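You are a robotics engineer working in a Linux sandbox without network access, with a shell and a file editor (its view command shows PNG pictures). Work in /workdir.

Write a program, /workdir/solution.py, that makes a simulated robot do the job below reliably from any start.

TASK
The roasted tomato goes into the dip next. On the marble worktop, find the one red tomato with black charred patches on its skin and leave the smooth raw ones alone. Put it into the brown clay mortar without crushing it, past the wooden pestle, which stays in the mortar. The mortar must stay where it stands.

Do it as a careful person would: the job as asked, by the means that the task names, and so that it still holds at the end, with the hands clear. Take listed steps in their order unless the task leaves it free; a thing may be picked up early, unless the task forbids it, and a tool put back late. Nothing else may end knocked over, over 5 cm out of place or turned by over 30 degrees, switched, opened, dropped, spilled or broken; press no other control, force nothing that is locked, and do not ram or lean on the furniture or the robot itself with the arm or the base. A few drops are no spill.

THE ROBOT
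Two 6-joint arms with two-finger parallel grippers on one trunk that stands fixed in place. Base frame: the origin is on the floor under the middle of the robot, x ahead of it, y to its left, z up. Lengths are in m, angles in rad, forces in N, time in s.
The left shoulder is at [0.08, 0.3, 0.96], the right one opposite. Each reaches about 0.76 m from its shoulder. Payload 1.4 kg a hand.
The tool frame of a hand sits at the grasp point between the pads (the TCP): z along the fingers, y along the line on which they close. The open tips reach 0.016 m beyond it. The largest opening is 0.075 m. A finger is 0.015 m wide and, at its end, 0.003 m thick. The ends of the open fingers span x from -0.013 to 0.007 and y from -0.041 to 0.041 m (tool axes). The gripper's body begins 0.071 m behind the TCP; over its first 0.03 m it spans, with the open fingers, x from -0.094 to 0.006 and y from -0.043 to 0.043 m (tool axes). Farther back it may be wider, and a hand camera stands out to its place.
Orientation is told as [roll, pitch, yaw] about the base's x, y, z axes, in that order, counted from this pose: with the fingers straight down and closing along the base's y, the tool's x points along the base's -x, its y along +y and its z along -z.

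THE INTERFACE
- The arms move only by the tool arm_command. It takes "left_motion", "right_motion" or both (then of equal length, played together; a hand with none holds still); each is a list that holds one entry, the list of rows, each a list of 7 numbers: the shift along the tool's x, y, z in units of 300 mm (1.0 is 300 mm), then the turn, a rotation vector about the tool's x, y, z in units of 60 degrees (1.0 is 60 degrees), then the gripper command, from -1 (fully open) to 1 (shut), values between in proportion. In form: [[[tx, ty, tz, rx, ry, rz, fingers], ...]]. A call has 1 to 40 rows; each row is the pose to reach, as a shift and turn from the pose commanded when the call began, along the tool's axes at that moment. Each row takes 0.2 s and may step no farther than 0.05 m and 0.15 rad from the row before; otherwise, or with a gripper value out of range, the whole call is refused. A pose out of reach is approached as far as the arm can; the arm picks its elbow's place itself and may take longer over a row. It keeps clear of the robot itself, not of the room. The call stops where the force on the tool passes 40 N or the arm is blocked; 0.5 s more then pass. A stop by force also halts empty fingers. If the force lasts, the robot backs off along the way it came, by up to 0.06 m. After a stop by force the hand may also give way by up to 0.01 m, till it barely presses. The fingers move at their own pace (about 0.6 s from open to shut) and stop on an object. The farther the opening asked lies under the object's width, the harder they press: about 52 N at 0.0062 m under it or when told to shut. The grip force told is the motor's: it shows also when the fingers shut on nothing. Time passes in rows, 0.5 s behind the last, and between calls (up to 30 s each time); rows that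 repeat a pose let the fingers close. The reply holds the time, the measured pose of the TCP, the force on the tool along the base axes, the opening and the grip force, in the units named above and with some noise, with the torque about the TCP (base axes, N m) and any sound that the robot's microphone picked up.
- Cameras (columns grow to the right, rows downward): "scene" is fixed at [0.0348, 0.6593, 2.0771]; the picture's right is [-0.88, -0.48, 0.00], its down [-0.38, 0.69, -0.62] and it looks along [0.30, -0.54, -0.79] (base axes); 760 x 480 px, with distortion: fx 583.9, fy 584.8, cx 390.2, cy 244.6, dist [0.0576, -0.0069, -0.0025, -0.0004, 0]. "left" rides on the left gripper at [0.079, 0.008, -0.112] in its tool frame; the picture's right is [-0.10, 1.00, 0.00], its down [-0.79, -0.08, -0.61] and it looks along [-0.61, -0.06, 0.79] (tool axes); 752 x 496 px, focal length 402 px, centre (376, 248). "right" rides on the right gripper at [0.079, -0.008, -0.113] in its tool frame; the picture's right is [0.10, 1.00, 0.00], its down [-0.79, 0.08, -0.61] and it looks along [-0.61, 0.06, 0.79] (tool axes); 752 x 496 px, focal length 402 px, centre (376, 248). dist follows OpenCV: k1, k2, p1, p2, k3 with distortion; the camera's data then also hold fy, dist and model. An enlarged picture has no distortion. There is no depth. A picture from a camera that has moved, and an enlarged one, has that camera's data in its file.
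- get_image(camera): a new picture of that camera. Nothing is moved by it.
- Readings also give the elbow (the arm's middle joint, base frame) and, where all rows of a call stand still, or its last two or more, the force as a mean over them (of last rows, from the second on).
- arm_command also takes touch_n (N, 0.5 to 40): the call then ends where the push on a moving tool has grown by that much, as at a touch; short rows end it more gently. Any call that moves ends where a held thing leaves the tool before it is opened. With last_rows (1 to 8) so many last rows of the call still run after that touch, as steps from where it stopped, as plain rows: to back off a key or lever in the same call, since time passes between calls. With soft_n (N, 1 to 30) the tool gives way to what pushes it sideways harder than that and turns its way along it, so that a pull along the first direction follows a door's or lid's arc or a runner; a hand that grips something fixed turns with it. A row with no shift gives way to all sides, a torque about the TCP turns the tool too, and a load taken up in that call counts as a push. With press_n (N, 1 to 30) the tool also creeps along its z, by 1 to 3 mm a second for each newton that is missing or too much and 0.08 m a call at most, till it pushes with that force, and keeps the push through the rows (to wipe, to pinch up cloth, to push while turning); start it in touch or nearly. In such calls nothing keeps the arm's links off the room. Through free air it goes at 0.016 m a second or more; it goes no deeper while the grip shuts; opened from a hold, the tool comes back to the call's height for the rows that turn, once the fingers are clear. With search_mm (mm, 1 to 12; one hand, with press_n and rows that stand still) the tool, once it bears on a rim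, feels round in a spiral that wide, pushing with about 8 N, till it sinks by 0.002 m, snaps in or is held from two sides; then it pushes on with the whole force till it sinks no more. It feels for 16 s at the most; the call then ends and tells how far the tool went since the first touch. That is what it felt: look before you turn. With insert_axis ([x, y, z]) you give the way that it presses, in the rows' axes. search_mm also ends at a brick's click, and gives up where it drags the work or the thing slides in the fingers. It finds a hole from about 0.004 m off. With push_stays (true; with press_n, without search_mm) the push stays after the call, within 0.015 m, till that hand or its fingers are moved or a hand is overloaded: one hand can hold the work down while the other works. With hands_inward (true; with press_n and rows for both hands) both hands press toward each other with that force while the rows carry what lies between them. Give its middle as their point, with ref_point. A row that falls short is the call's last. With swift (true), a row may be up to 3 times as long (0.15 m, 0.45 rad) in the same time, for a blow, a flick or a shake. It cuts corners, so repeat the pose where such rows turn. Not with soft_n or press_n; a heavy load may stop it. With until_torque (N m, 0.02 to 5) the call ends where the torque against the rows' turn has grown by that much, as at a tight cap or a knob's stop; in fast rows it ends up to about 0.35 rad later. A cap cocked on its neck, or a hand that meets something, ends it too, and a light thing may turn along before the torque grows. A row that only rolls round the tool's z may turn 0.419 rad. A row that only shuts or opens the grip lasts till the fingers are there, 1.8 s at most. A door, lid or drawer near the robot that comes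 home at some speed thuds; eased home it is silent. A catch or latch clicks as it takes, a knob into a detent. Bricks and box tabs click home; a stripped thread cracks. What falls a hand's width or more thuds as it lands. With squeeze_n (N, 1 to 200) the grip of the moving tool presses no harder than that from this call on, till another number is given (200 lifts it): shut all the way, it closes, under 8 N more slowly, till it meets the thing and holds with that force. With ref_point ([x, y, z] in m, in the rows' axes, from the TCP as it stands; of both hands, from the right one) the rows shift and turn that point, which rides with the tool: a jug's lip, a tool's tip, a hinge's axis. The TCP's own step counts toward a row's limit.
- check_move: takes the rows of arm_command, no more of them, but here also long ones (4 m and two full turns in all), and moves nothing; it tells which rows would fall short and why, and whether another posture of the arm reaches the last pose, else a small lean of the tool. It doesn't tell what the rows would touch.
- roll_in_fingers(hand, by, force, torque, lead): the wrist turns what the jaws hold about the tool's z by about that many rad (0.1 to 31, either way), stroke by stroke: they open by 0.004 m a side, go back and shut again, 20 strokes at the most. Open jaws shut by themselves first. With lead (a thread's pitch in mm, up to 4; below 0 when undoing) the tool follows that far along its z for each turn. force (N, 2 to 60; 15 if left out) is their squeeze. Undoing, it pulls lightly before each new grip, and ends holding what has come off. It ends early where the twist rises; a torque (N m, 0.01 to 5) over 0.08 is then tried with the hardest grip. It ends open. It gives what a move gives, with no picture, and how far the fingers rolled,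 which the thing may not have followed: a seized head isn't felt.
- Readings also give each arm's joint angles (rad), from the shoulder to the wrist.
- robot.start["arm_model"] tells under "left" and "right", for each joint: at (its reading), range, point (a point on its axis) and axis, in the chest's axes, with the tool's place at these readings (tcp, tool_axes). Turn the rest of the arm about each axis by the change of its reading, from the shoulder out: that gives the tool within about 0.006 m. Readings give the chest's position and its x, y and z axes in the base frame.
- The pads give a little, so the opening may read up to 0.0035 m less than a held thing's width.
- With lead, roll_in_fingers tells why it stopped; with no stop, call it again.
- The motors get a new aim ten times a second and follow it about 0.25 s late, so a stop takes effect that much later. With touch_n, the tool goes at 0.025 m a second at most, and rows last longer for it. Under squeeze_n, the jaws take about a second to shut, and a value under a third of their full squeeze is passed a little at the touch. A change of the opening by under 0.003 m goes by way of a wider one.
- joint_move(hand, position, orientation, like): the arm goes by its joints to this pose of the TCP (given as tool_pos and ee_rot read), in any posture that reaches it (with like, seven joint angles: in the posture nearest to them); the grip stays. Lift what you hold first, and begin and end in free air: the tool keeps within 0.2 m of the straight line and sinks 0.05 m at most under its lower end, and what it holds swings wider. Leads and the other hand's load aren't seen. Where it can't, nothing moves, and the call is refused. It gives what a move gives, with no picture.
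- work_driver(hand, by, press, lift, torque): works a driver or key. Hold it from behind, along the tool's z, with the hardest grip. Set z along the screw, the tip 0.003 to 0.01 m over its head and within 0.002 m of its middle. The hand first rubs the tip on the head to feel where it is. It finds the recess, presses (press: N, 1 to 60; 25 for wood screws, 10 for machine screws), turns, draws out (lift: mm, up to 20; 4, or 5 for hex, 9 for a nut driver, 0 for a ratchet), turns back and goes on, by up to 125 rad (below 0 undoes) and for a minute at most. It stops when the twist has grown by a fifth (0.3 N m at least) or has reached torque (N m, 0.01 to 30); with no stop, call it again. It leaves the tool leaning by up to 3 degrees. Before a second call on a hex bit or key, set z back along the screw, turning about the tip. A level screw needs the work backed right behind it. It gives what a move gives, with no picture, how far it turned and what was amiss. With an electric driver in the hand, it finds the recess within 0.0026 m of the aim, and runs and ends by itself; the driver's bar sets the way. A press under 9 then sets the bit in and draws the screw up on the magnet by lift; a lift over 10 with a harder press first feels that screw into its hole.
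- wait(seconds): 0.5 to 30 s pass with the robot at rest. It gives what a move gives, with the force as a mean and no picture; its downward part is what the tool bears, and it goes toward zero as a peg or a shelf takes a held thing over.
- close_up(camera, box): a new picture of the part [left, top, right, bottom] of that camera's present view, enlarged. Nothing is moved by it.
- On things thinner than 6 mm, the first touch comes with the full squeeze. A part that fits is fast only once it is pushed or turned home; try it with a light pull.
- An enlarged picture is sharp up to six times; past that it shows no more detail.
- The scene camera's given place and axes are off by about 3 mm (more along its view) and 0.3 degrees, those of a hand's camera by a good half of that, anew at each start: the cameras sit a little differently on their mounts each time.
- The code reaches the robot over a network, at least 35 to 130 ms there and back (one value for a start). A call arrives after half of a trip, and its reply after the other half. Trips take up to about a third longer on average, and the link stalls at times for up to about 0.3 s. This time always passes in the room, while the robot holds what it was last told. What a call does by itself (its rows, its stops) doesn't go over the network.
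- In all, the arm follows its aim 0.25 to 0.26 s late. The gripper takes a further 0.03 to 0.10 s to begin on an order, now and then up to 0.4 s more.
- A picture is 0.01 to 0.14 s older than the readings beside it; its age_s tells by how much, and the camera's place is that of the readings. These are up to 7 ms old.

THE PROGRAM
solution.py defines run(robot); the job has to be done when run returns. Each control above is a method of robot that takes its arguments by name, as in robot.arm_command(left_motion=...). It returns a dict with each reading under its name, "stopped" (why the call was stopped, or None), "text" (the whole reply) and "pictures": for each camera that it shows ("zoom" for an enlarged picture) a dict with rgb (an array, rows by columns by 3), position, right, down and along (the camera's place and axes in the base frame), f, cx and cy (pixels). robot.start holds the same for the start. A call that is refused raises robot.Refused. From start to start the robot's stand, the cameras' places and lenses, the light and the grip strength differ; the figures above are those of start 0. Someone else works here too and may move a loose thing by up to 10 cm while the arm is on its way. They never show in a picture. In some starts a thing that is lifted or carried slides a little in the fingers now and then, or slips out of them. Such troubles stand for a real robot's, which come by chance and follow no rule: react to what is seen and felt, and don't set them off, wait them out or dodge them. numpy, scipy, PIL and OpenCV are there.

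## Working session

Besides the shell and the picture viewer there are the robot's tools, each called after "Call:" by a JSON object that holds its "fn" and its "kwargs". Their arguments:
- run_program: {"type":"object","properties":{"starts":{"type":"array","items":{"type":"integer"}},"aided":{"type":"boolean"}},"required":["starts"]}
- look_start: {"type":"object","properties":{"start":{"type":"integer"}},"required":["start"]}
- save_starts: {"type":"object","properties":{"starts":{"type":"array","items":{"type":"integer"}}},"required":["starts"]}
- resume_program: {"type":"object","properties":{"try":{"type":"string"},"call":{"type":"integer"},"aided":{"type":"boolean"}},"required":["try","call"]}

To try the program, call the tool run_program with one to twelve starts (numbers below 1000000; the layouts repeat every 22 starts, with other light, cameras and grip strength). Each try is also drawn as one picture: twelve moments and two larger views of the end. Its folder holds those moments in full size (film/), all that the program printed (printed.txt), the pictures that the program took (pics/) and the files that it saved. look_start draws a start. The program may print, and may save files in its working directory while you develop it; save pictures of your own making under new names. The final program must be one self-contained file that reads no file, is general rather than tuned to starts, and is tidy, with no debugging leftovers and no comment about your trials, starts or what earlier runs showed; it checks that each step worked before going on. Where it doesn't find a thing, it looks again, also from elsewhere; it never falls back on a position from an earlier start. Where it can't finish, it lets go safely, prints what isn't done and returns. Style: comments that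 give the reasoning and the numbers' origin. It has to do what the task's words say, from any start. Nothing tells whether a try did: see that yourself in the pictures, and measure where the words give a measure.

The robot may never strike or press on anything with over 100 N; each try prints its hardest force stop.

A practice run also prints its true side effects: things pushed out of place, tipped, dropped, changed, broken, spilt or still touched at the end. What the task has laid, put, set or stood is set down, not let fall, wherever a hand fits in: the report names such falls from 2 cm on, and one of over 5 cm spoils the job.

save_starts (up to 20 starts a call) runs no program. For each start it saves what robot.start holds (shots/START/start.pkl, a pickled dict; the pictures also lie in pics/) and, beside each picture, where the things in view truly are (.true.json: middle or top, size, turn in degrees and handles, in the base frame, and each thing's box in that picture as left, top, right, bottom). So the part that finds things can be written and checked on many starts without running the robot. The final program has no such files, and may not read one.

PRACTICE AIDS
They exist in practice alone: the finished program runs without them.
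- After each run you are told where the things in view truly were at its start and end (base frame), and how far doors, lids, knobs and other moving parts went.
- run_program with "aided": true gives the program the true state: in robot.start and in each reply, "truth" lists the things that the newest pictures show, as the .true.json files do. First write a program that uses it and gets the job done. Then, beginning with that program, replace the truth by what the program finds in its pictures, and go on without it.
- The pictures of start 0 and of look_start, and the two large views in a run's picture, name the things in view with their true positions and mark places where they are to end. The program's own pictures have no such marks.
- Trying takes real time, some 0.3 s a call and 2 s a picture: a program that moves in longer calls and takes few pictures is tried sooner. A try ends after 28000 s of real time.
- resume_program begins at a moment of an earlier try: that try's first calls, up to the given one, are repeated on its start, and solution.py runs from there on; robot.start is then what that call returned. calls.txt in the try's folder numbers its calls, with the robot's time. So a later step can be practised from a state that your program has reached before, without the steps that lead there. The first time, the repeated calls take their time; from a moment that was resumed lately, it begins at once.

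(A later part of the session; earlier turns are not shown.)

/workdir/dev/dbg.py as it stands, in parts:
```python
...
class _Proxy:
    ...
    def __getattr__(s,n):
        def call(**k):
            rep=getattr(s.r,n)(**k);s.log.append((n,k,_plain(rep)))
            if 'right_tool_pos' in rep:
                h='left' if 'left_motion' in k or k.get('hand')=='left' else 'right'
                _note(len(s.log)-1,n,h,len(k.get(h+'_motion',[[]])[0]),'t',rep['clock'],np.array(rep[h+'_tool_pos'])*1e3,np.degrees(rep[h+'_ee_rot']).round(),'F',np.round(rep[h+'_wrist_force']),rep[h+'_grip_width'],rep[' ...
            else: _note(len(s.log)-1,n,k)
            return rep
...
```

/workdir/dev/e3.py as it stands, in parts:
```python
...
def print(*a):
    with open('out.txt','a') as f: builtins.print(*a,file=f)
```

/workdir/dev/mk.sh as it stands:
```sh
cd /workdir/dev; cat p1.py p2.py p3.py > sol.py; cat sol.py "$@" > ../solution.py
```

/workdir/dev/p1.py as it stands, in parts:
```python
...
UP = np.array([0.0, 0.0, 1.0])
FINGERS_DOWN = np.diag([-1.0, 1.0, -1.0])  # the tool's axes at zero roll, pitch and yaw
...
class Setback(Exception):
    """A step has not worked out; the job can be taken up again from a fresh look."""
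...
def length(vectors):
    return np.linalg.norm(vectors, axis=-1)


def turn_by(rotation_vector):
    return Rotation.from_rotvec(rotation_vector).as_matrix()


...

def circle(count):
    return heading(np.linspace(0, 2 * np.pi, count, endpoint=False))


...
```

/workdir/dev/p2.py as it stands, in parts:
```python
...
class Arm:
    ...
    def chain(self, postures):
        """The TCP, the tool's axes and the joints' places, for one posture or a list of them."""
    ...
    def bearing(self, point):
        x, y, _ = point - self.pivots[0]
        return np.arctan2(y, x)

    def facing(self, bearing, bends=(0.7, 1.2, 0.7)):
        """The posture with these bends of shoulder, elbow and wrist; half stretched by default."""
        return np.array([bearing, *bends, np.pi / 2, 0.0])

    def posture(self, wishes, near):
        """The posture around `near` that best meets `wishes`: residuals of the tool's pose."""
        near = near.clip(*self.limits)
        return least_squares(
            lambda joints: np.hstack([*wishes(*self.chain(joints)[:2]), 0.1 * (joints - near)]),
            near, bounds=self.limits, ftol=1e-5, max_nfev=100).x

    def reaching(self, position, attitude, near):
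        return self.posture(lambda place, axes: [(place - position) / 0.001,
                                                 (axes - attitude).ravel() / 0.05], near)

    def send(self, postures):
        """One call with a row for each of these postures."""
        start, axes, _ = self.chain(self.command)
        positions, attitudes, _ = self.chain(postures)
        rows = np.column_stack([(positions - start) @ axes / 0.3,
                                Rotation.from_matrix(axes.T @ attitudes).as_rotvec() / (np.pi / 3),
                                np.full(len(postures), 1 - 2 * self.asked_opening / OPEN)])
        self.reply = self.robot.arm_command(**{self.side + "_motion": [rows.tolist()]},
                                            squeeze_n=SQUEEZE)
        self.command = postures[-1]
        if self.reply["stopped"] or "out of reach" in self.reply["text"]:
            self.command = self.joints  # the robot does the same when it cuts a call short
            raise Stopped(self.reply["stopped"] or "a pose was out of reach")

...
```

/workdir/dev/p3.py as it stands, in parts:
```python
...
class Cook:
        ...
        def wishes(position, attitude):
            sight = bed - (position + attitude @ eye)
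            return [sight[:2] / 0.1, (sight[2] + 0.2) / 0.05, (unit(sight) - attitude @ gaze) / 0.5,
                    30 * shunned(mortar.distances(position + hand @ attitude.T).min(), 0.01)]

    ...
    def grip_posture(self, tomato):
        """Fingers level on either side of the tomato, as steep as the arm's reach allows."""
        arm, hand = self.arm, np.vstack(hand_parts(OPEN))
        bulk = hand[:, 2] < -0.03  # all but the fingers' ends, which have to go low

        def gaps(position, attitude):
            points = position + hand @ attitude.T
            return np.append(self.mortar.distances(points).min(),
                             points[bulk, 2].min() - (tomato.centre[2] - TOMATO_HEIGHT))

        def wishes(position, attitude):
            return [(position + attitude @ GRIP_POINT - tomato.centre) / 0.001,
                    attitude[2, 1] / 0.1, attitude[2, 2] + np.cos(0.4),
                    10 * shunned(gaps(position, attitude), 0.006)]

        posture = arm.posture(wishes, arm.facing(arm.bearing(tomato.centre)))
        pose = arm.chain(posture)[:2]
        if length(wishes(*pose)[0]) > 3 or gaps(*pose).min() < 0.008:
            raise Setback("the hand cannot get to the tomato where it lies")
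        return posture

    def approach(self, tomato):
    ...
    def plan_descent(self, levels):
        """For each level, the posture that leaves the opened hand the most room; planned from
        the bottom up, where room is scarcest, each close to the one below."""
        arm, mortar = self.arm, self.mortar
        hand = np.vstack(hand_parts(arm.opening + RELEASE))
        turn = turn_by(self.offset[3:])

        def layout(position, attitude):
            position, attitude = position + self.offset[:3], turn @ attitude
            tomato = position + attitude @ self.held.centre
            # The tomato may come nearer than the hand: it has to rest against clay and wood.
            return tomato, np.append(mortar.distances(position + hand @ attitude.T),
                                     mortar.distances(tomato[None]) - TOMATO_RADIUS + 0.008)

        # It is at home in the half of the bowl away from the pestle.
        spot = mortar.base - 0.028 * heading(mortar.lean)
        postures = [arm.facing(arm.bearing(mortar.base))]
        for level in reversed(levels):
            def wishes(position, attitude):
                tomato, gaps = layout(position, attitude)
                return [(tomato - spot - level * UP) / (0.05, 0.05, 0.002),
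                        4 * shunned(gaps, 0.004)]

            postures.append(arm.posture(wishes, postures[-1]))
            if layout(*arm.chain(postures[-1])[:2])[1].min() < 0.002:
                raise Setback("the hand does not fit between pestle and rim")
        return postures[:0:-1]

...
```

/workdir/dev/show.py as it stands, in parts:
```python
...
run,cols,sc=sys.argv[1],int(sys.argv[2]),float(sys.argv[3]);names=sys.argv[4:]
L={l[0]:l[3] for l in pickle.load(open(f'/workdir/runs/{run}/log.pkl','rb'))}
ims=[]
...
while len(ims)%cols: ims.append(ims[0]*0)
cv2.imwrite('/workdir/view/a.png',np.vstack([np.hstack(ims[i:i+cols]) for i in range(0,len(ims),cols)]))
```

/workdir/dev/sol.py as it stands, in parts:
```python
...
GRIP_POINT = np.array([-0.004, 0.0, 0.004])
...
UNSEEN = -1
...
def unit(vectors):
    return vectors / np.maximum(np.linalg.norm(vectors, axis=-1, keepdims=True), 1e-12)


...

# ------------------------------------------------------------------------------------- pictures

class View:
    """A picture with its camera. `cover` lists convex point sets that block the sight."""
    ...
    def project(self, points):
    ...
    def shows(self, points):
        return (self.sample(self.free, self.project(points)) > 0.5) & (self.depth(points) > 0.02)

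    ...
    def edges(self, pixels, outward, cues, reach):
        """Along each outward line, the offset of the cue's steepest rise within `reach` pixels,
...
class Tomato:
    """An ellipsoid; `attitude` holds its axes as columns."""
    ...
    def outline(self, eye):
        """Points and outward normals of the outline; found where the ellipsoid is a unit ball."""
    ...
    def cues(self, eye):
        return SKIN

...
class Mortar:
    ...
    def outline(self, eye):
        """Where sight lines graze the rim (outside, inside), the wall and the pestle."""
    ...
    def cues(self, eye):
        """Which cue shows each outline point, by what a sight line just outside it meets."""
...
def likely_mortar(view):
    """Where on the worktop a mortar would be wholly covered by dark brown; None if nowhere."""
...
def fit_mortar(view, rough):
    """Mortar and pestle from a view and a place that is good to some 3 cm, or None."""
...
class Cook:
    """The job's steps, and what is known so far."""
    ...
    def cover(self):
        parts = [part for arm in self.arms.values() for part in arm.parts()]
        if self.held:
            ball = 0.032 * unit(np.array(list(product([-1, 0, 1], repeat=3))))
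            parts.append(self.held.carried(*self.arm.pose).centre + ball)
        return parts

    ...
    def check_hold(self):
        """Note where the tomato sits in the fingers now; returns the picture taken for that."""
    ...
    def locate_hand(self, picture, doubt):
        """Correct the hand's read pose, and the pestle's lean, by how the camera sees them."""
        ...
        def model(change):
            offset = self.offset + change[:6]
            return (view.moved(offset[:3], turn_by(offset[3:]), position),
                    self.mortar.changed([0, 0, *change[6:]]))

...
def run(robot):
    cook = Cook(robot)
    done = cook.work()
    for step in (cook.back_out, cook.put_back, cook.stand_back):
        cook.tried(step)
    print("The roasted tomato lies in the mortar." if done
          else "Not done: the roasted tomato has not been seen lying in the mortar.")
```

```bash
cd /workdir/dev; python3 - <<'EOF'
s=open('p2.py').read()
old=s[s.index("    def posture(self, wishes, near):"):s.index("    def send(self")]
new='''    def posture(self, wishes, near):
        """The posture around `near` that best meets `wishes`: residuals of the tool's pose.
        The search starts with short steps, so that it does not jump through a thin wall."""
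        near = near.clip(*self.limits)
        return near + least_squares(
            lambda change: np.hstack([*wishes(*self.chain(near + change)[:2]), 0.1 * change]),
            np.zeros(6), bounds=self.limits - near + [[-1e-4], [1e-4]], x_scale=0.02, ftol=1e-5,
            max_nfev=150).x

    def reaching(self, position, attitude, near=None):
        """The posture with the TCP at `position`; the attitude gives way where reach is short."""
        return self.posture(
            lambda place, axes: [(place - position) / 0.001, (axes - attitude).ravel() / 0.1],
            self.facing(self.bearing(position)) if near is None else near)

'''
s=s.replace(old,new)
open('p2.py','w').write(s)
s=open('p1.py').read()
s=s.replace('''def circle(count):''','''def pointing(bearing, tilt):
    """The tool's axes with the fingers tilted from straight down toward this bearing."""
    return turn_by(bearing * UP) @ turn_by([0, -tilt, 0]) @ FINGERS_DOWN


def circle(count):''')
open('p1.py','w').write(s)
s=open('p3.py').read()
s=s.replace('''        posture = arm.posture(wishes, arm.facing(arm.bearing(tomato.centre)))
        pose = arm.chain(posture)[:2]
        if length(wishes(*pose)[0]) > 3 or gaps(*pose).min() < 0.008:
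            raise Setback("the hand cannot get to the tomato where it lies")
        return posture
''','''        for swerve in (0, 0.6, -0.6, 1.2, -1.2):  # beside the mortar it has to come in askew
            attitude = pointing(arm.bearing(tomato.centre) + swerve, 0.7)
            posture = arm.posture(wishes, arm.reaching(tomato.centre, attitude))
            pose = arm.chain(posture)[:2]
            if length(wishes(*pose)[0]) < 3 and gaps(*pose).min() > 0.008:
                return posture
        raise Setback("the hand cannot get to the tomato where it lies")
''')
s=s.replace('''        postures = [arm.facing(arm.bearing(mortar.base))]
''','''        postures = [arm.reaching(spot + levels[-1] * UP - self.offset[:3],
                                 pointing(arm.bearing(spot), 0.35))]
''')
open('p3.py','w').write(s)
EOF
sh mk.sh dbg.py; python3 t7.py
```

```text
(array([ 0.289, -0.411,  1.083]), array([[-0.291,  0.435,  0.852],
       [ 0.141,  0.9  , -0.412],
       [-0.946,  0.   , -0.323]]), [array([ 0.06 , -0.3  ,  0.919]), array([ 0.078, -0.309,  0.96 ]), array([-0.115, -0.215,  1.113]), array([ 0.097, -0.318,  1.203]), array([ 0.172, -0.354,  1.216]), array([ 0.19 , -0.363,  1.167])])
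grip [ 0.632  1.032  0.58   0.891  1.571 -0.   ] [0.545 0.056 0.926] [ -0. -37.  36.] 0.10497808456420898
0.335707426071167
[ 0.209  0.583  0.58   1.281  1.651 -0.013] [-25. -12. 220.] [ -5. -40.  13.] [62.9 71.8 63.2 64.1]
[ 0.208  0.685  0.58   1.342  1.649 -0.013] [-25. -12. 165.] [ -5. -31.  13.] [33.4 44.9 36.8 35.5]
[ 0.207  0.767  0.58   1.359  1.646 -0.011] [-22. -11. 125.] [ -5. -25.  13.] [16.6 24.2 29.9 12.5]
[ 0.204  0.809  0.58   1.361  1.632 -0.143] [-20. -15. 105.] [ -7. -22.  21.] [11.  16.8 23.7  2.7]
[ 0.202  0.855  0.58   1.384  1.625 -0.249] [-22. -19.  82.] [ -8. -17.  27.] [ 7.2  9.9 11.8 -2.9]
grip [ 0.684  0.912  0.762  0.937  1.57  -0.002] [0.496 0.056 0.926] [  0. -30.  39.] 0.20936918258666992
0.27823877334594727
[ 0.207  0.504  0.639  1.432  1.551 -0.159] [-25. -12. 220.] [ -5. -32.  23.] [64.5 76.8 63.2 64.1]
[ 0.207  0.588  0.7    1.455  1.55  -0.159] [-25. -12. 165.] [ -3. -23.  22.] [36.4 50.7 36.8 35.5]
[ 0.207  0.657  0.739  1.456  1.55  -0.159] [-25. -12. 125.] [ -2. -17.  21.] [20.3 26.9 27.5 14.7]
[ 0.201  0.683  0.775  1.442  1.522 -0.22 ] [-25. -12. 105.] [ -0. -14.  24.] [13.9 15.5 20.9  5.7]
[ 0.209  0.592  1.024  1.256  1.563 -0.225] [-26. -15.  82.] [ -3. -15.  25.] [ 7.7  7.4 11.  -2.1]
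grip [ 0.612  0.768  1.007  0.866  1.571 -0.   ] [0.496 0.006 0.927] [ -0. -29.  35.] 0.11026525497436523
0.20443105697631836
[ 0.095  0.474  0.681  1.433  1.526 -0.268] [-25. -12. 220.] [ -7. -31.  23.] [64.3 76.1 63.2 64.1]
[ 0.094  0.559  0.743  1.455  1.525 -0.267] [-25. -12. 165.] [ -4. -22.  22.] [36.6 50.5 36.8 35.5]
[ 0.094  0.629  0.784  1.456  1.525 -0.267] [-25. -12. 125.] [ -2. -16.  21.] [20.6 25.7 27.4 14.8]
[ 0.088  0.64   0.847  1.421  1.495 -0.331] [-25. -12. 105.] [ -0. -14.  25.] [13.9 15.4 20.8  5.7]
[ 0.097  0.549  1.092  1.228  1.543 -0.335] [-25. -16.  82.] [ -4. -15.  26.] [ 7.6  7.5 11.1 -2.1]
grip [ 0.625  1.099  0.58   0.593  1.571 -0.   ] [0.595 0.087 0.925] [  0. -50.  36.] 0.0314486026763916
grip [0.661 1.015 0.649 1.456 2.471 1.568] [ 0.517 -0.076  0.924] [  2. -52. -54.] 0.14913153648376465
grip [0.573 0.215 1.955 0.403 2.251 0.774] [ 0.445 -0.148  0.925] [ -0. -49. -23.] 0.10145854949951172
```

Call:
{"fn": "run_program", "kwargs": {"starts": [0,25,38]}}

```text
start 0: the program ran to its end; ended at 44 s after 31 calls; force stops 0; side effects: none; picture: runs/008_start0/film.png
truly, at the start (base frame, m): roasted tomato middle [0.55, 0.059, 0.925], turned -90.0 degrees; clay mortar middle [0.57, -0.2, 0.981], turned -90.0 degrees; top drawer middle [0.597, -0.4, 0.779], slid to 0.0 (shut 0.0, open 0.475); side plate middle [0.55, 0.06, 0.91], turned -90.0 degrees; wooden pestle middle [0.629, -0.173, 1.058], turned -168.0 degrees; kitchen scale tare button middle [0.684, 0.36, 0.919], slid to -0.0 (shut 0.0, open 0.002); second drawer middle [0.597, -0.4, 0.635], slid to 0.0 (shut 0.0, open 0.475); left cupboard door middle [0.399, 0.199, 0.51], turned to 0.0 degrees (shut 0.0, open 108.0)
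truly, at the end (base frame, m): roasted tomato middle [0.547, 0.056, 0.925], turned -90.0 degrees; clay mortar middle [0.57, -0.2, 0.981], turned -90.0 degrees; side plate middle [0.55, 0.06, 0.91], turned -90.0 degrees; wooden pestle middle [0.629, -0.173, 1.058], turned -168.0 degrees; spoon middle [0.74, 0.175, 0.909], turned -2.0 degrees; yellow cloth middle [0.767, -0.248, 0.903], its own corners [[0.674, -0.155, 0.903], [0.668, -0.332, 0.903], [0.855, -0.338, 0.906], [0.86, -0.162, 0.903]], 100% lying open; kitchen scale tare button middle [0.684, 0.36, 0.919], slid to -0.0 (shut 0.0, open 0.002); tongs middle [0.786, 0.285, 0.915], turned 2.0 degrees
truly, parts that move: top drawer slides from 0 (shut) to 475 (open) mm: 0 at the start, 0 to 0 on the way, 0 at the end; kitchen scale tare button slides from 0 (shut) to 2 (open) mm: -0 at the start, -0 to -0 on the way, -0 at the end; second drawer slides from 0 (shut) to 475 (open) mm: 0 at the start, 0 to 0 on the way, 0 at the end; left cupboard door turns from 0 (shut) to 108 (open) degrees: 0 at the start, 0 to 0 on the way, 0 at the end
Setback: there is no free way for the hand
Setback: there is no free way for the hand
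Setback: there is no free way for the hand
Setback: there is no free way for the hand
Setback: there is no free way for the hand
Setback: there is no free way for the hand
Setback: there is no free way for the hand
Not done: the roasted tomato has not been seen lying in the mortar.

start 25: the program ran to its end; ended at 68 s after 46 calls; force stops 0; side effects: none; picture: runs/008_start25/film.png
truly, at the start (base frame, m): roasted tomato middle [0.55, 0.059, 0.925], turned -90.0 degrees; clay mortar middle [0.57, -0.2, 0.981], turned -90.0 degrees; top drawer middle [0.597, -0.4, 0.779], slid to 0.0 (shut 0.0, open 0.475); side plate middle [0.55, 0.06, 0.91], turned -90.0 degrees; wooden pestle middle [0.629, -0.173, 1.058], turned -168.0 degrees; kitchen scale tare button middle [0.684, 0.36, 0.919], slid to -0.0 (shut 0.0, open 0.002); second drawer middle [0.597, -0.4, 0.635], slid to 0.0 (shut 0.0, open 0.475); left cupboard door middle [0.399, 0.199, 0.51], turned to 0.0 degrees (shut 0.0, open 108.0)
truly, at the end (base frame, m): roasted tomato middle [0.554, -0.233, 0.975], turned -106.0 degrees; clay mortar middle [0.57, -0.2, 0.981], turned -90.0 degrees; side plate middle [0.55, 0.06, 0.91], turned -90.0 degrees; wooden pestle middle [0.629, -0.172, 1.058], turned -171.0 degrees
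truly, parts that move: top drawer slides from 0 (shut) to 475 (open) mm: 0 at the start, 0 to 0 on the way, 0 at the end; kitchen scale tare button slides from 0 (shut) to 2 (open) mm: -0 at the start, -0 to -0 on the way, -0 at the end; second drawer slides from 0 (shut) to 475 (open) mm: 0 at the start, 0 to 0 on the way, 0 at the end; left cupboard door turns from 0 (shut) to 108 (open) degrees: 0 at the start, 0 to 0 on the way, 0 at the end
The roasted tomato lies in the mortar.

start 38: the program ran to its end; ended at 58 s after 35 calls; force stops 0; side effects: none; picture: runs/008_start38/film.png
truly, at the start (base frame, m): roasted tomato middle [0.5, 0.059, 0.925], turned -90.0 degrees; clay mortar middle [0.52, -0.2, 0.981], turned -90.0 degrees; top drawer middle [0.547, -0.4, 0.779], slid to 0.0 (shut 0.0, open 0.475); kitchen scale tare button middle [0.634, 0.36, 0.919], slid to -0.0 (shut 0.0, open 0.002)
truly, at the end (base frame, m): roasted tomato middle [0.491, -0.223, 0.971], turned -92.0 degrees; clay mortar middle [0.52, -0.2, 0.981], turned -90.0 degrees; side plate middle [0.5, 0.06, 0.91], turned -90.0 degrees; wooden pestle middle [0.579, -0.173, 1.058], turned -167.0 degrees; kitchen scale tare button middle [0.634, 0.36, 0.919], slid to -0.0 (shut 0.0, open 0.002); top drawer middle [0.547, -0.4, 0.779], slid to 0.0 (shut 0.0, open 0.475)
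truly, parts that move: top drawer slides from 0 (shut) to 475 (open) mm: 0 at the start, 0 to 0 on the way, 0 at the end; kitchen scale tare button slides from 0 (shut) to 2 (open) mm: -0 at the start, -0 to -0 on the way, -0 at the end; second drawer slides from 0 (shut) to 475 (open) mm: 0 at the start, 0 to 0 on the way, 0 at the end
The roasted tomato lies in the mortar.
```

```bash
cd /workdir/runs; head -50 008_start0/out.txt; echo; cat 008_start25/out.txt
```

```text
1 arm_command right 7 t 2.0 [ 266.5 -300.5 1019.4] [ 1. -1. -0.] F [-1.  1. -2.] 0.075 
2 joint_move right 0 t 3.4 [ 289.1 -410.5 1085.6] [ -0. -71. -25.] F [ 1. -1.  1.] 0.075 
3 arm_command left 7 t 5.3 [ 264.8  299.5 1019.9] [-0. -2.  0.] F [-0.  1. -3.] 0.075 
4 joint_move left 0 t 6.7 [ 288.9  189.8 1085.2] [ -0. -71. -25.] F [1. 2. 3.] 0.075 
5 get_image {'camera': 'scene'}
6 close_up {'camera': 'scene', 'box': [290, 107, 438, 254]}
   # sight_mortar (array([ 566. , -190.5,  900. ]), 23, array([2.1, 3.4, 0. ])) 0.9s
7 get_image {'camera': 'scene'}
8 close_up {'camera': 'scene', 'box': [284, 255, 360, 332]}
   # track (array([545.3,  66.9, 924.4]), [0.72, 0.15])
   # sight_tomato [546.4  65.7 922. ] 0.2s
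9 arm_command right 30 t 14.8 [ 493.6   24.  1004.9] [  0. -37.  37.] F [-4. -3. -2.] 0.075 
10 get_image {'camera': 'right'}
   # track (array([548.1,  60.3, 921.2]), [0.87, 0.05])
11 arm_command right 6 t 16.9 [516.6  37.4 967.7] [ -0. -36.  37.] F [-11.  -7.  -4.] 0.075 
12 get_image {'camera': 'right'}
   # track (array([550.5,  56.8, 922.5]), [0.89, 0.05])
13 arm_command right 6 t 19.0 [538.4  48.3 935.1] [  0. -36.  36.] F [-7. -4. -1.] 0.075 
14 get_image {'camera': 'right'}
   # track (array([551.2,  55.2, 923.1]), [0.92, 0.05])
15 arm_command right 2 t 20.4 [544.9  53.3 926.9] [  0. -36.  36.] F [-8. -5. -2.] 0.075 
16 arm_command right 1 t 21.2 [546.3  51.6 926.7] [  0. -36.  36.] F [-2. -1.  1.] 0.075 
17 get_image {'camera': 'right'}
   # track (array([551. ,  55. , 923.2]), [0.93, 0.04])
18 arm_command right 7 t 25.4 [548.3  51.6 923.2] [  0. -36.  36.] F [-0.  1.  1.] 0.0499 
19 get_image {'camera': 'right'}
   # track (array([553.9,  56.6, 922.6]), [0.93, 0.05])
   # check_hold [-5.7  0.8  4.8] 0.1s
20 arm_command right 14 t 29.1 [498.9  17.3 997.6] [  0. -35.  36.] F [4. 3. 1.] 0.0499 
   # plan_descent ('now', array([-61.5, 212.7,  96.9]), array([ 50.4, 138. , 104.6, 167.3]), 'next', array([-25.7, -11.1, 220. ]), array([61.9, 74.1, 63.2, 64.1])) 0.4s
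21 get_image {'camera': 'scene'}
   # sight_mortar None 0.2s
22 get_image {'camera': 'scene'}
   # sight_mortar None 0.2s
23 get_image {'camera': 'scene'}
   # sight_mortar None 0.2s
24 get_image {'camera': 'scene'}
25 close_up {'camera': 'scene', 'box': [294, 108, 442, 256]}
   # sight_mortar (array([ 564.3, -190. ,  900. ]), 24, array([0.3, 0.2, 0. ])) 0.8s
   # plan_descent ('now', array([-59.8, 212.3,  96.9]), array([ 49.2, 136.7, 103.8, 167.4]), 'next', array([-25.5, -11.5, 220. ]), array([61.8, 73.9, 63.2, 64.1])) 0.3s
26 get_image {'camera': 'scene'}
27 close_up {'camera': 'scene', 'box': [294, 108, 442, 256]}
   # sight_mortar (array([ 564. , -190.1,  900. ]), 25, array([0.8, 1.2, 0. ])) 1.0s
   # plan_descent ('now', array([-59.5, 212.4,  96.9]), array([ 49.2, 136. , 103.8, 166.6]), 'next', array([-25.4, -11.8, 220. ]), array([61.8, 73.6, 63.2, 64.1])) 0.3s
28 arm_command right 13 t 36.4 [543.7  49.8 926.2] [  0. -36.  36.] F [-6. -5. -2.] 0.0499 
29 arm_command right 1 t 37.2 [544.1  49.9 923.7] [  0. -35.  36.] F [-6. -4. -1.] 0.0499 
   # let_go [-14.3 245.   23.1] [ 48.  129.5 152.7 193.3]
30 arm_command right 7 t 40.6 [543.7  50.1 923.9] [  0. -35.  36.] F [-1. -0.  0.] 0.0598 
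31 arm_command right 14 t 44.0 [498.4  16.2 999.2] [  0. -36.  36.] F [-5. -3. -4.] 0.0598 

1 arm_command right 7 t 2.0 [ 263.8 -302.5 1019.3] [-0. -2.  0.] F [-0. -0. -2.] 0.0751 
2 joint_move right 0 t 3.3 [ 288.6 -411.9 1086.1] [ -1. -71. -26.] F [1. 3. 2.] 0.0751 
3 arm_command left 7 t 5.3 [ 261.6  303.1 1018.3] [ 1. -1.  0.] F [-1.  0. -3.] 0.0751 
4 joint_move left 0 t 6.5 [ 290.   189.  1087.5] [ -2. -72. -24.] F [2. 2. 4.] 0.0751 
5 get_image {'camera': 'scene'}
6 close_up {'camera': 'scene', 'box': [378, 142, 575, 339]}
   # sight_mortar (array([ 565.8, -195.2,  900. ]), 25, array([-3.2,  7.4,  0. ])) 0.9s
7 arm_command left 1 t 8.3 [ 289.4  188.4 1085.8] [ -0. -72. -26.] F [1. 1. 2.] 0.0751 
8 get_image {'camera': 'scene'}
9 close_up {'camera': 'scene', 'box': [325, 198, 406, 279]}
   # track (array([539.1,  57.6, 933.3]), [0.74, 0.15])
   # sight_tomato [547.7  66.1 922. ] 0.2s
10 arm_command right 30 t 15.4 [ 495.1   26.3 1006.1] [ -0. -37.  37.] F [-3. -3. -2.] 0.0751 
11 get_image {'camera': 'right'}
   # track (array([550.5,  47.9, 912.8]), [0.87, 0.04])
12 arm_command right 7 t 17.7 [518.4  26.1 960.4] [  0. -34.  35.] F [-9. -5. -3.] 0.0751 
13 get_image {'camera': 'right'}
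   # track (array([552.2,  50.2, 915.4]), [0.87, 0.05])
14 arm_command right 6 t 19.8 [541.9  43.  930.3] [  0. -35.  35.] F [1. 1. 2.] 0.0751 
15 get_image {'camera': 'right'}
   # track (array([553.7,  55. , 917.6]), [0.89, 0.06])
16 arm_command right 2 t 21.0 [549.3  51.6 922.4] [  0. -36.  36.] F [-0. -1.  2.] 0.0751 
17 arm_command right 1 t 21.8 [550.1  53.2 923.3] [  0. -37.  36.] F [3. 3. 2.] 0.0751 
18 arm_command right 1 t 22.5 [552.2  52.8 921.2] [  0. -37.  36.] F [10.  7.  2.] 0.0751 
19 get_image {'camera': 'right'}
   # track (array([561.2,  63.2, 918.6]), [0.91, 0.04])
20 arm_command right 2 t 23.9 [556.9  57.7 919.2] [  0. -39.  36.] F [-11.  -8.  -2.] 0.0751 
21 get_image {'camera': 'right'}
   # track (array([552.2,  58.8, 918.8]), [0.91, 0.05])
22 arm_command right 2 t 25.2 [549.5  55.6 921.8] [ -0. -37.  36.] F [6. 4. 1.] 0.0751 
23 arm_command right 1 t 25.9 [547.7  55.5 921.4] [  0. -37.  36.] F [-2. -3. -1.] 0.0751 
24 arm_command right 1 t 26.7 [547.8  56.1 925.4] [  0. -37.  36.] F [-8. -7. -3.] 0.0751 
25 get_image {'camera': 'right'}
   # track (array([552.5,  58.5, 918.7]), [0.91, 0.05])
26 arm_command right 7 t 30.7 [546.6  55.7 923.6] [  0. -36.  36.] F [2. 2. 2.] 0.0492 
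27 get_image {'camera': 'right'}
   # track (array([546.8,  62.1, 924.4]), [0.9, 0.06])
   # check_hold [-3.7  5.1  1.7] 0.2s
28 arm_command right 13 t 34.1 [500.4  20.1 993.3] [  0. -36.  36.] F [6. 4. 2.] 0.0488 
   # plan_descent ('now', array([-65.1, 221.8,  94.1]), array([ 57.1, 138.1, 114.6, 172.3]), 'next', array([-25.4, -11.7, 220. ]), array([62.9, 71.4, 63.2, 64.1])) 0.3s
29 arm_command right 17 t 38.4 [ 537.8 -213.  1113.1] [ -9. -37.  23.] F [-3. -1. -5.] 0.0485 
30 get_image {'camera': 'right'}
   # track (array([ 548.4, -207. , 1109.8]), [0.92, 0.05])
   # check_hold [-7.5  3.1  9.6] 0.1s
   # locate_hand (np.True_, array([-5.8,  7.2,  8.9]), array([ 3.2, -2.9,  0.2]), 23, array([-3.3,  7.4,  0. ])) 0.2s
   # plan_descent ('now', array([-23.1,  -4.4, 219.5]), array([65.3, 78.3, 66.1, 59.8]), 'next', array([-25.8, -10.9, 165. ]), array([30.2, 51. , 36.9, 35.5])) 0.2s
31 arm_command right 8 t 41.2 [ 533.3 -219.1 1057. ] [ -8. -27.  16.] F [-4. -2. -2.] 0.0485 
32 arm_command right 1 t 41.9 [ 534.2 -219.  1054.9] [ -9. -27.  16.] F [-6. -2. -4.] 0.0485 
33 get_image {'camera': 'right'}
   # track (array([ 545.7, -214.7, 1046.2]), [0.91, 0.07])
   # check_hold [-7.   2.9 13. ] 0.1s
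   # locate_hand (np.False_, array([-5.8,  7.2,  8.9]), array([ 3.2, -2.9,  0.2]), 23, array([-3.3,  7.4,  0. ])) 0.2s
   # plan_descent ('now', array([-25.4, -11.8, 155.9]), array([27.2, 49.1, 35.8, 30.9]), 'next', array([-21.6,  -9.8, 125. ]), array([15.9, 30.7, 31.1, 11.6])) 0.1s
34 arm_command right 5 t 43.9 [ 535.6 -218.2 1025.2] [ -8. -23.  16.] F [-4. -0. -1.] 0.0485 
35 arm_command right 1 t 44.7 [ 537.2 -217.2 1022.2] [ -7. -22.  16.] F [2. 1. 2.] 0.0485 
36 get_image {'camera': 'right'}
   # track None
   # check_hold [-7.   2.9 13. ] 0.1s
   # locate_hand (np.False_, array([-5.8,  7.2,  8.9]), array([ 3.2, -2.9,  0.2]), 23, array([-3.3,  7.4,  0. ])) 0.2s
   # plan_descent ('now', array([-23.2,  -9.8, 122.3]), array([13.8, 30.8, 28.8, 11.4]), 'next', array([-12.9, -20.9, 105.1]), array([10.5, 16.1, 23.8,  2.7])) 0.1s
37 arm_command right 6 t 46.8 [ 546.5 -228.4 1002.7] [-14. -19.  25.] F [-2. -0. -1.] 0.0485 
38 arm_command right 1 t 47.6 [ 546.6 -228.  1002.9] [-15. -19.  25.] F [-1. -1.  0.] 0.0485 
   # plan_descent ('now', array([-14.4, -20.9, 102.1]), array([ 8.7, 16.3, 22. ,  2.6]), 'next', array([-12.2, -24.5,  82.1]), array([ 6.4, 11.2, 13.6, -3. ])) 0.0s
39 arm_command right 7 t 49.6 [ 549.3 -236.1  986.1] [-16. -13.  36.] F [-4. -1.  0.] 0.0485 
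40 arm_command right 1 t 50.3 [ 548.9 -235.8  984.8] [-16. -13.  36.] F [-6. -1. -0.] 0.0485 
   # let_go [-13.7 -27.6  83.1] [ 3.8 14.  10.7  0.6]
41 arm_command right 7 t 52.5 [ 550.1 -233.   981.6] [-15. -13.  36.] F [-0.  0.  0.] 0.0585 
42 arm_command right 25 t 58.0 [ 538.7 -212.9 1118.1] [-10. -38.  22.] F [-0.  0. -0.] 0.0585 
43 get_image {'camera': 'right'}
44 arm_command right 24 t 63.5 [ 568.3 -204.2 1123.2] [ 50.   5. -92.] F [6. 1. 5.] 0.0751 
45 get_image {'camera': 'right'}
   # tomato_is_in_mortar True 0.1s
46 arm_command right 20 t 68.2 [ 288.4 -410.4 1085.1] [  1. -72. -27.] F [2. 1. 2.] 0.0751 
```

View /workdir/runs/008_start25/film.png

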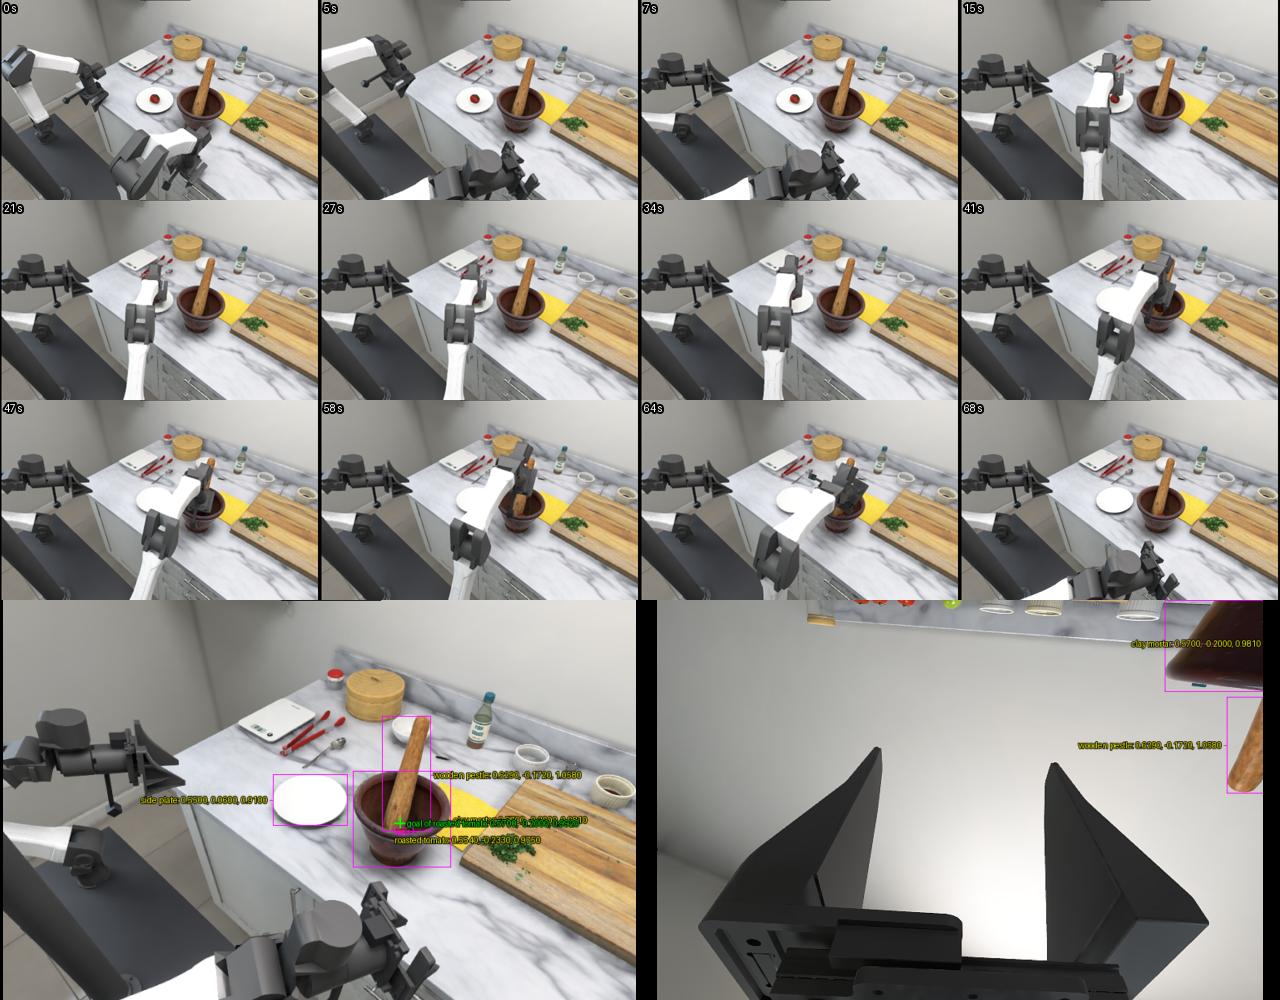

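```bash
cd /workdir/dev; cat > sh2.py <<'EOF'
import sys,pickle,cv2,numpy as np
cols,sc=int(sys.argv[1]),float(sys.argv[2]);ims=[]
for n in sys.argv[3:]:
    if '_' in n: run=n;L=pickle.load(open(f'/workdir/runs/{run}/log.pkl','rb'));continue
    im=np.zeros((496,760,3),np.uint8);a=list(L[int(n)][2]['pictures'].values())[0]['rgb'][:,:,::-1];im[:a.shape[0],:a.shape[1]]=a[:496,:760]
    im=cv2.resize(im,None,fx=sc,fy=sc,interpolation=cv2.INTER_AREA);cv2.putText(im,run[9:]+':'+n,(5,15),0,.6,(255,0,0),2);ims.append(im)
while len(ims)%cols: ims.append(ims[0]*0)
cv2.imwrite('/workdir/view/a.png',np.vstack([np.hstack(ims[i:i+cols]) for i in range(0,len(ims),cols)]))
EOF
python3 sh2.py 3 0.6 008_start25 19 21 30 33 36 45; python3 -c "
import pickle,numpy as np
s=pickle.load(open('../shots/0/start.pkl','rb'));print(np.round(s['arm_model']['left']['axis'],1),s['arm_model']['left']['range'])"; grep -E "check_hold|locate|let_go" ../runs/008_start38/out.txt
```

```text
[[ 0.  0. -1.]
 [-0.  1.  0.]
 [ 0.  0.  0.]
 [-0.  1.  0.]
 [-0.  1.  0.]
 [ 1.  0.  0.]
 [-0.  0.  1.]] [[-2.58309, 3.01942], [-1.53589, 2.05949], [0.0, 0.0], [0.03491, 3.05433], [-1.53589, 1.53589], [0.03491, 3.10669], [-2.05949, 2.05949]]
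   # check_hold [-3.1 -4.   3. ] 0.1s
   # check_hold [-3.3 -3.4  3.3] 0.1s
   # locate_hand (np.True_, array([-8.7,  6.9, 12.2]), array([ 1. , -4.5,  0.2]), 25, array([0.6, 8. , 0. ])) 0.2s
   # check_hold [-3.9 -3.2  4.9] 0.1s
   # locate_hand (np.True_, array([-7.6,  7.5,  7.3]), array([ 0.9, -4.8,  0.1]), 26, array([0.6, 8. , 0. ])) 0.2s
   # check_hold [-3.9 -3.2  4.9] 0.4s
   # locate_hand (np.False_, array([-7.6,  7.5,  7.3]), array([ 0.9, -4.8,  0.1]), 26, array([0.6, 8. , 0. ])) 0.2s
   # let_go [-24.4 -20.8  79.6] [5.4 9.5 8.3 3.6]
```

View /workdir/view/a.png

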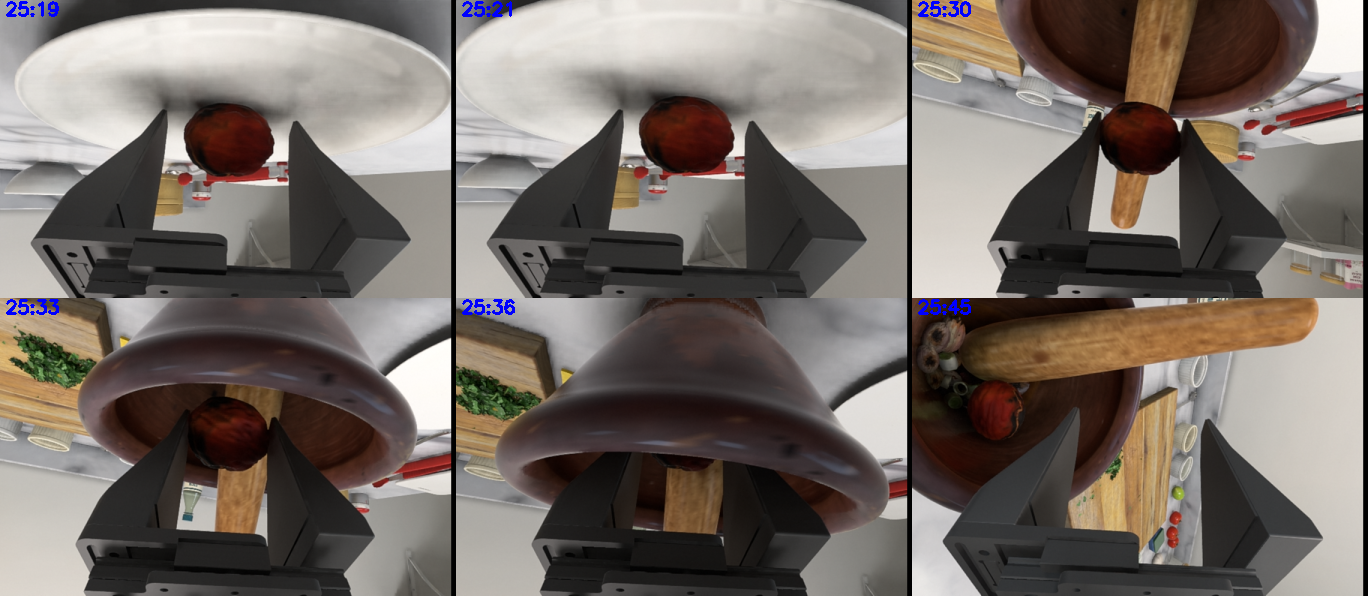

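```bash
cd /workdir/dev; cat > rp.py <<'EOF'
import sol,pickle,sys,glob
from sol import *
np.set_printoptions(suppress=True,precision=1,linewidth=200)
class Fake:
    Refused=KeyError
    def __init__(s,L): s.L=L;s.start=L[0][2]
def at(L,i,c=None):
    c=c or Cook(Fake(L))
    for n,k,r in L[:i]:
        if 'right_tool_pos' in r:
            for a in c.arms.values(): a.reply=r
    return c
def pic(L,i): return list(L[i][2]['pictures'].values())[0]
def draw(p,view,shape):
    im=p['rgb'][:,:,::-1].copy();P,N=shape.outline(view.eye);cues=np.where(view.shows(P),shape.cues(view.eye),UNSEEN);px=view.project(P);o=unit(view.project(P+.001*N)-px);off,f=view.edges(px,o,cues,12)
    im[view.free==0]=im[view.free==0]//2+np.array([60,0,0],np.uint8)
    for u,c,a,b in zip(px,cues,off,f):
        if c!=UNSEEN: cv2.circle(im,tuple(np.round(u).astype(int).tolist()),3,(0,255,0) if b and abs(a)<=3 else (0,255,255) if b else (0,0,255),-1)
    return im
def sheet(ims,cols,size=(456,298)):
    ims=[cv2.resize(i,size,interpolation=cv2.INTER_AREA) for i in ims]
    while len(ims)%cols: ims.append(ims[0]*0)
    cv2.imwrite('/workdir/view/a.png',np.vstack([np.hstack(ims[i:i+cols]) for i in range(0,len(ims),cols)]))
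def load(run): return pickle.load(open(f'/workdir/runs/{run}/log.pkl','rb'))
def holds(run):
    out=[];last=None
    for l in open(f'/workdir/runs/{run}/out.txt'):
        if l[0].isdigit(): last=int(l.split()[0])
        if 'locate_hand' in l: out.append(last)
    return out
EOF
cat > t8.py <<'EOF'
from rp import *
ims=[];fo=sol.fit_outline
def spy(model,spread,reach):
    r=fo(model,spread,reach)
    if len(spread)==9: print([ (int(r[2][r[1]==k].sum()),int((r[1]==k).sum())) for k in range(3)],end=' ');ims.append(draw(P,*model(r[0])))
    return r
sol.fit_outline=spy
for run in sys.argv[1:]:
    L=load(run);i=[j for j,l in enumerate(L) if l[0]=='close_up'][0];c=at(L,i)
    c.mortar=fit_mortar(View(pic(L,i),c.cover(),.003),likely_mortar(View(pic(L,i-1),c.cover(),.003)));c.held=Tomato(GRIP_POINT,turn_by([0,0,1.57]))
    for k,i in enumerate(holds(run)[:3]):
        at(L,i,c);P=pic(L,i);c.picture=lambda cam:P;c.check_hold();ok=c.locate_hand(P,1 if k==0 else .5)
        print(run,i,ok,c.offset[:3]*1e3,np.degrees(c.offset[3:]),round(np.degrees(c.mortar.lean)),c.mortar.astray[:2]*1e3,c.held.centre*1e3)
sheet(ims[:9],3)
EOF
python3 t8.py 008_start25 008_start38
```

```text
[(31, 38), (0, 0), (22, 26)] 008_start25 30 True [-5.9  7.3  8.9] [ 3.2 -3.   0.2] 23 [-3.3  7.4] [-12.8   3.3  17.5]
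[(19, 53), (14, 14), (5, 8)] 008_start25 33 False [-5.9  7.3  8.9] [ 3.2 -3.   0.2] 23 [-3.3  7.4] [-12.5   3.9  21.2]
[(10, 51), (10, 10), (4, 4)] 008_start25 36 False [-5.9  7.3  8.9] [ 3.2 -3.   0.2] 23 [-3.3  7.4] [-12.5   3.9  21.2]
[(31, 34), (0, 0), (18, 25)] 008_start38 20 True [-8.6  7.  12.2] [ 0.9 -4.5  0.2] 25 [0.5 7.9] [-6.9 -4.6  9.1]
[(32, 51), (9, 9), (4, 9)] 008_start38 23 True [-7.6  7.5  7.3] [ 0.9 -4.8  0.2] 26 [0.5 7.9] [-8.6 -2.9 12.3]
[(19, 52), (9, 10), (3, 3)] 008_start38 26 False [-7.6  7.5  7.3] [ 0.9 -4.8  0.2] 26 [0.5 7.9] [-8.6 -2.9 12.3]
```

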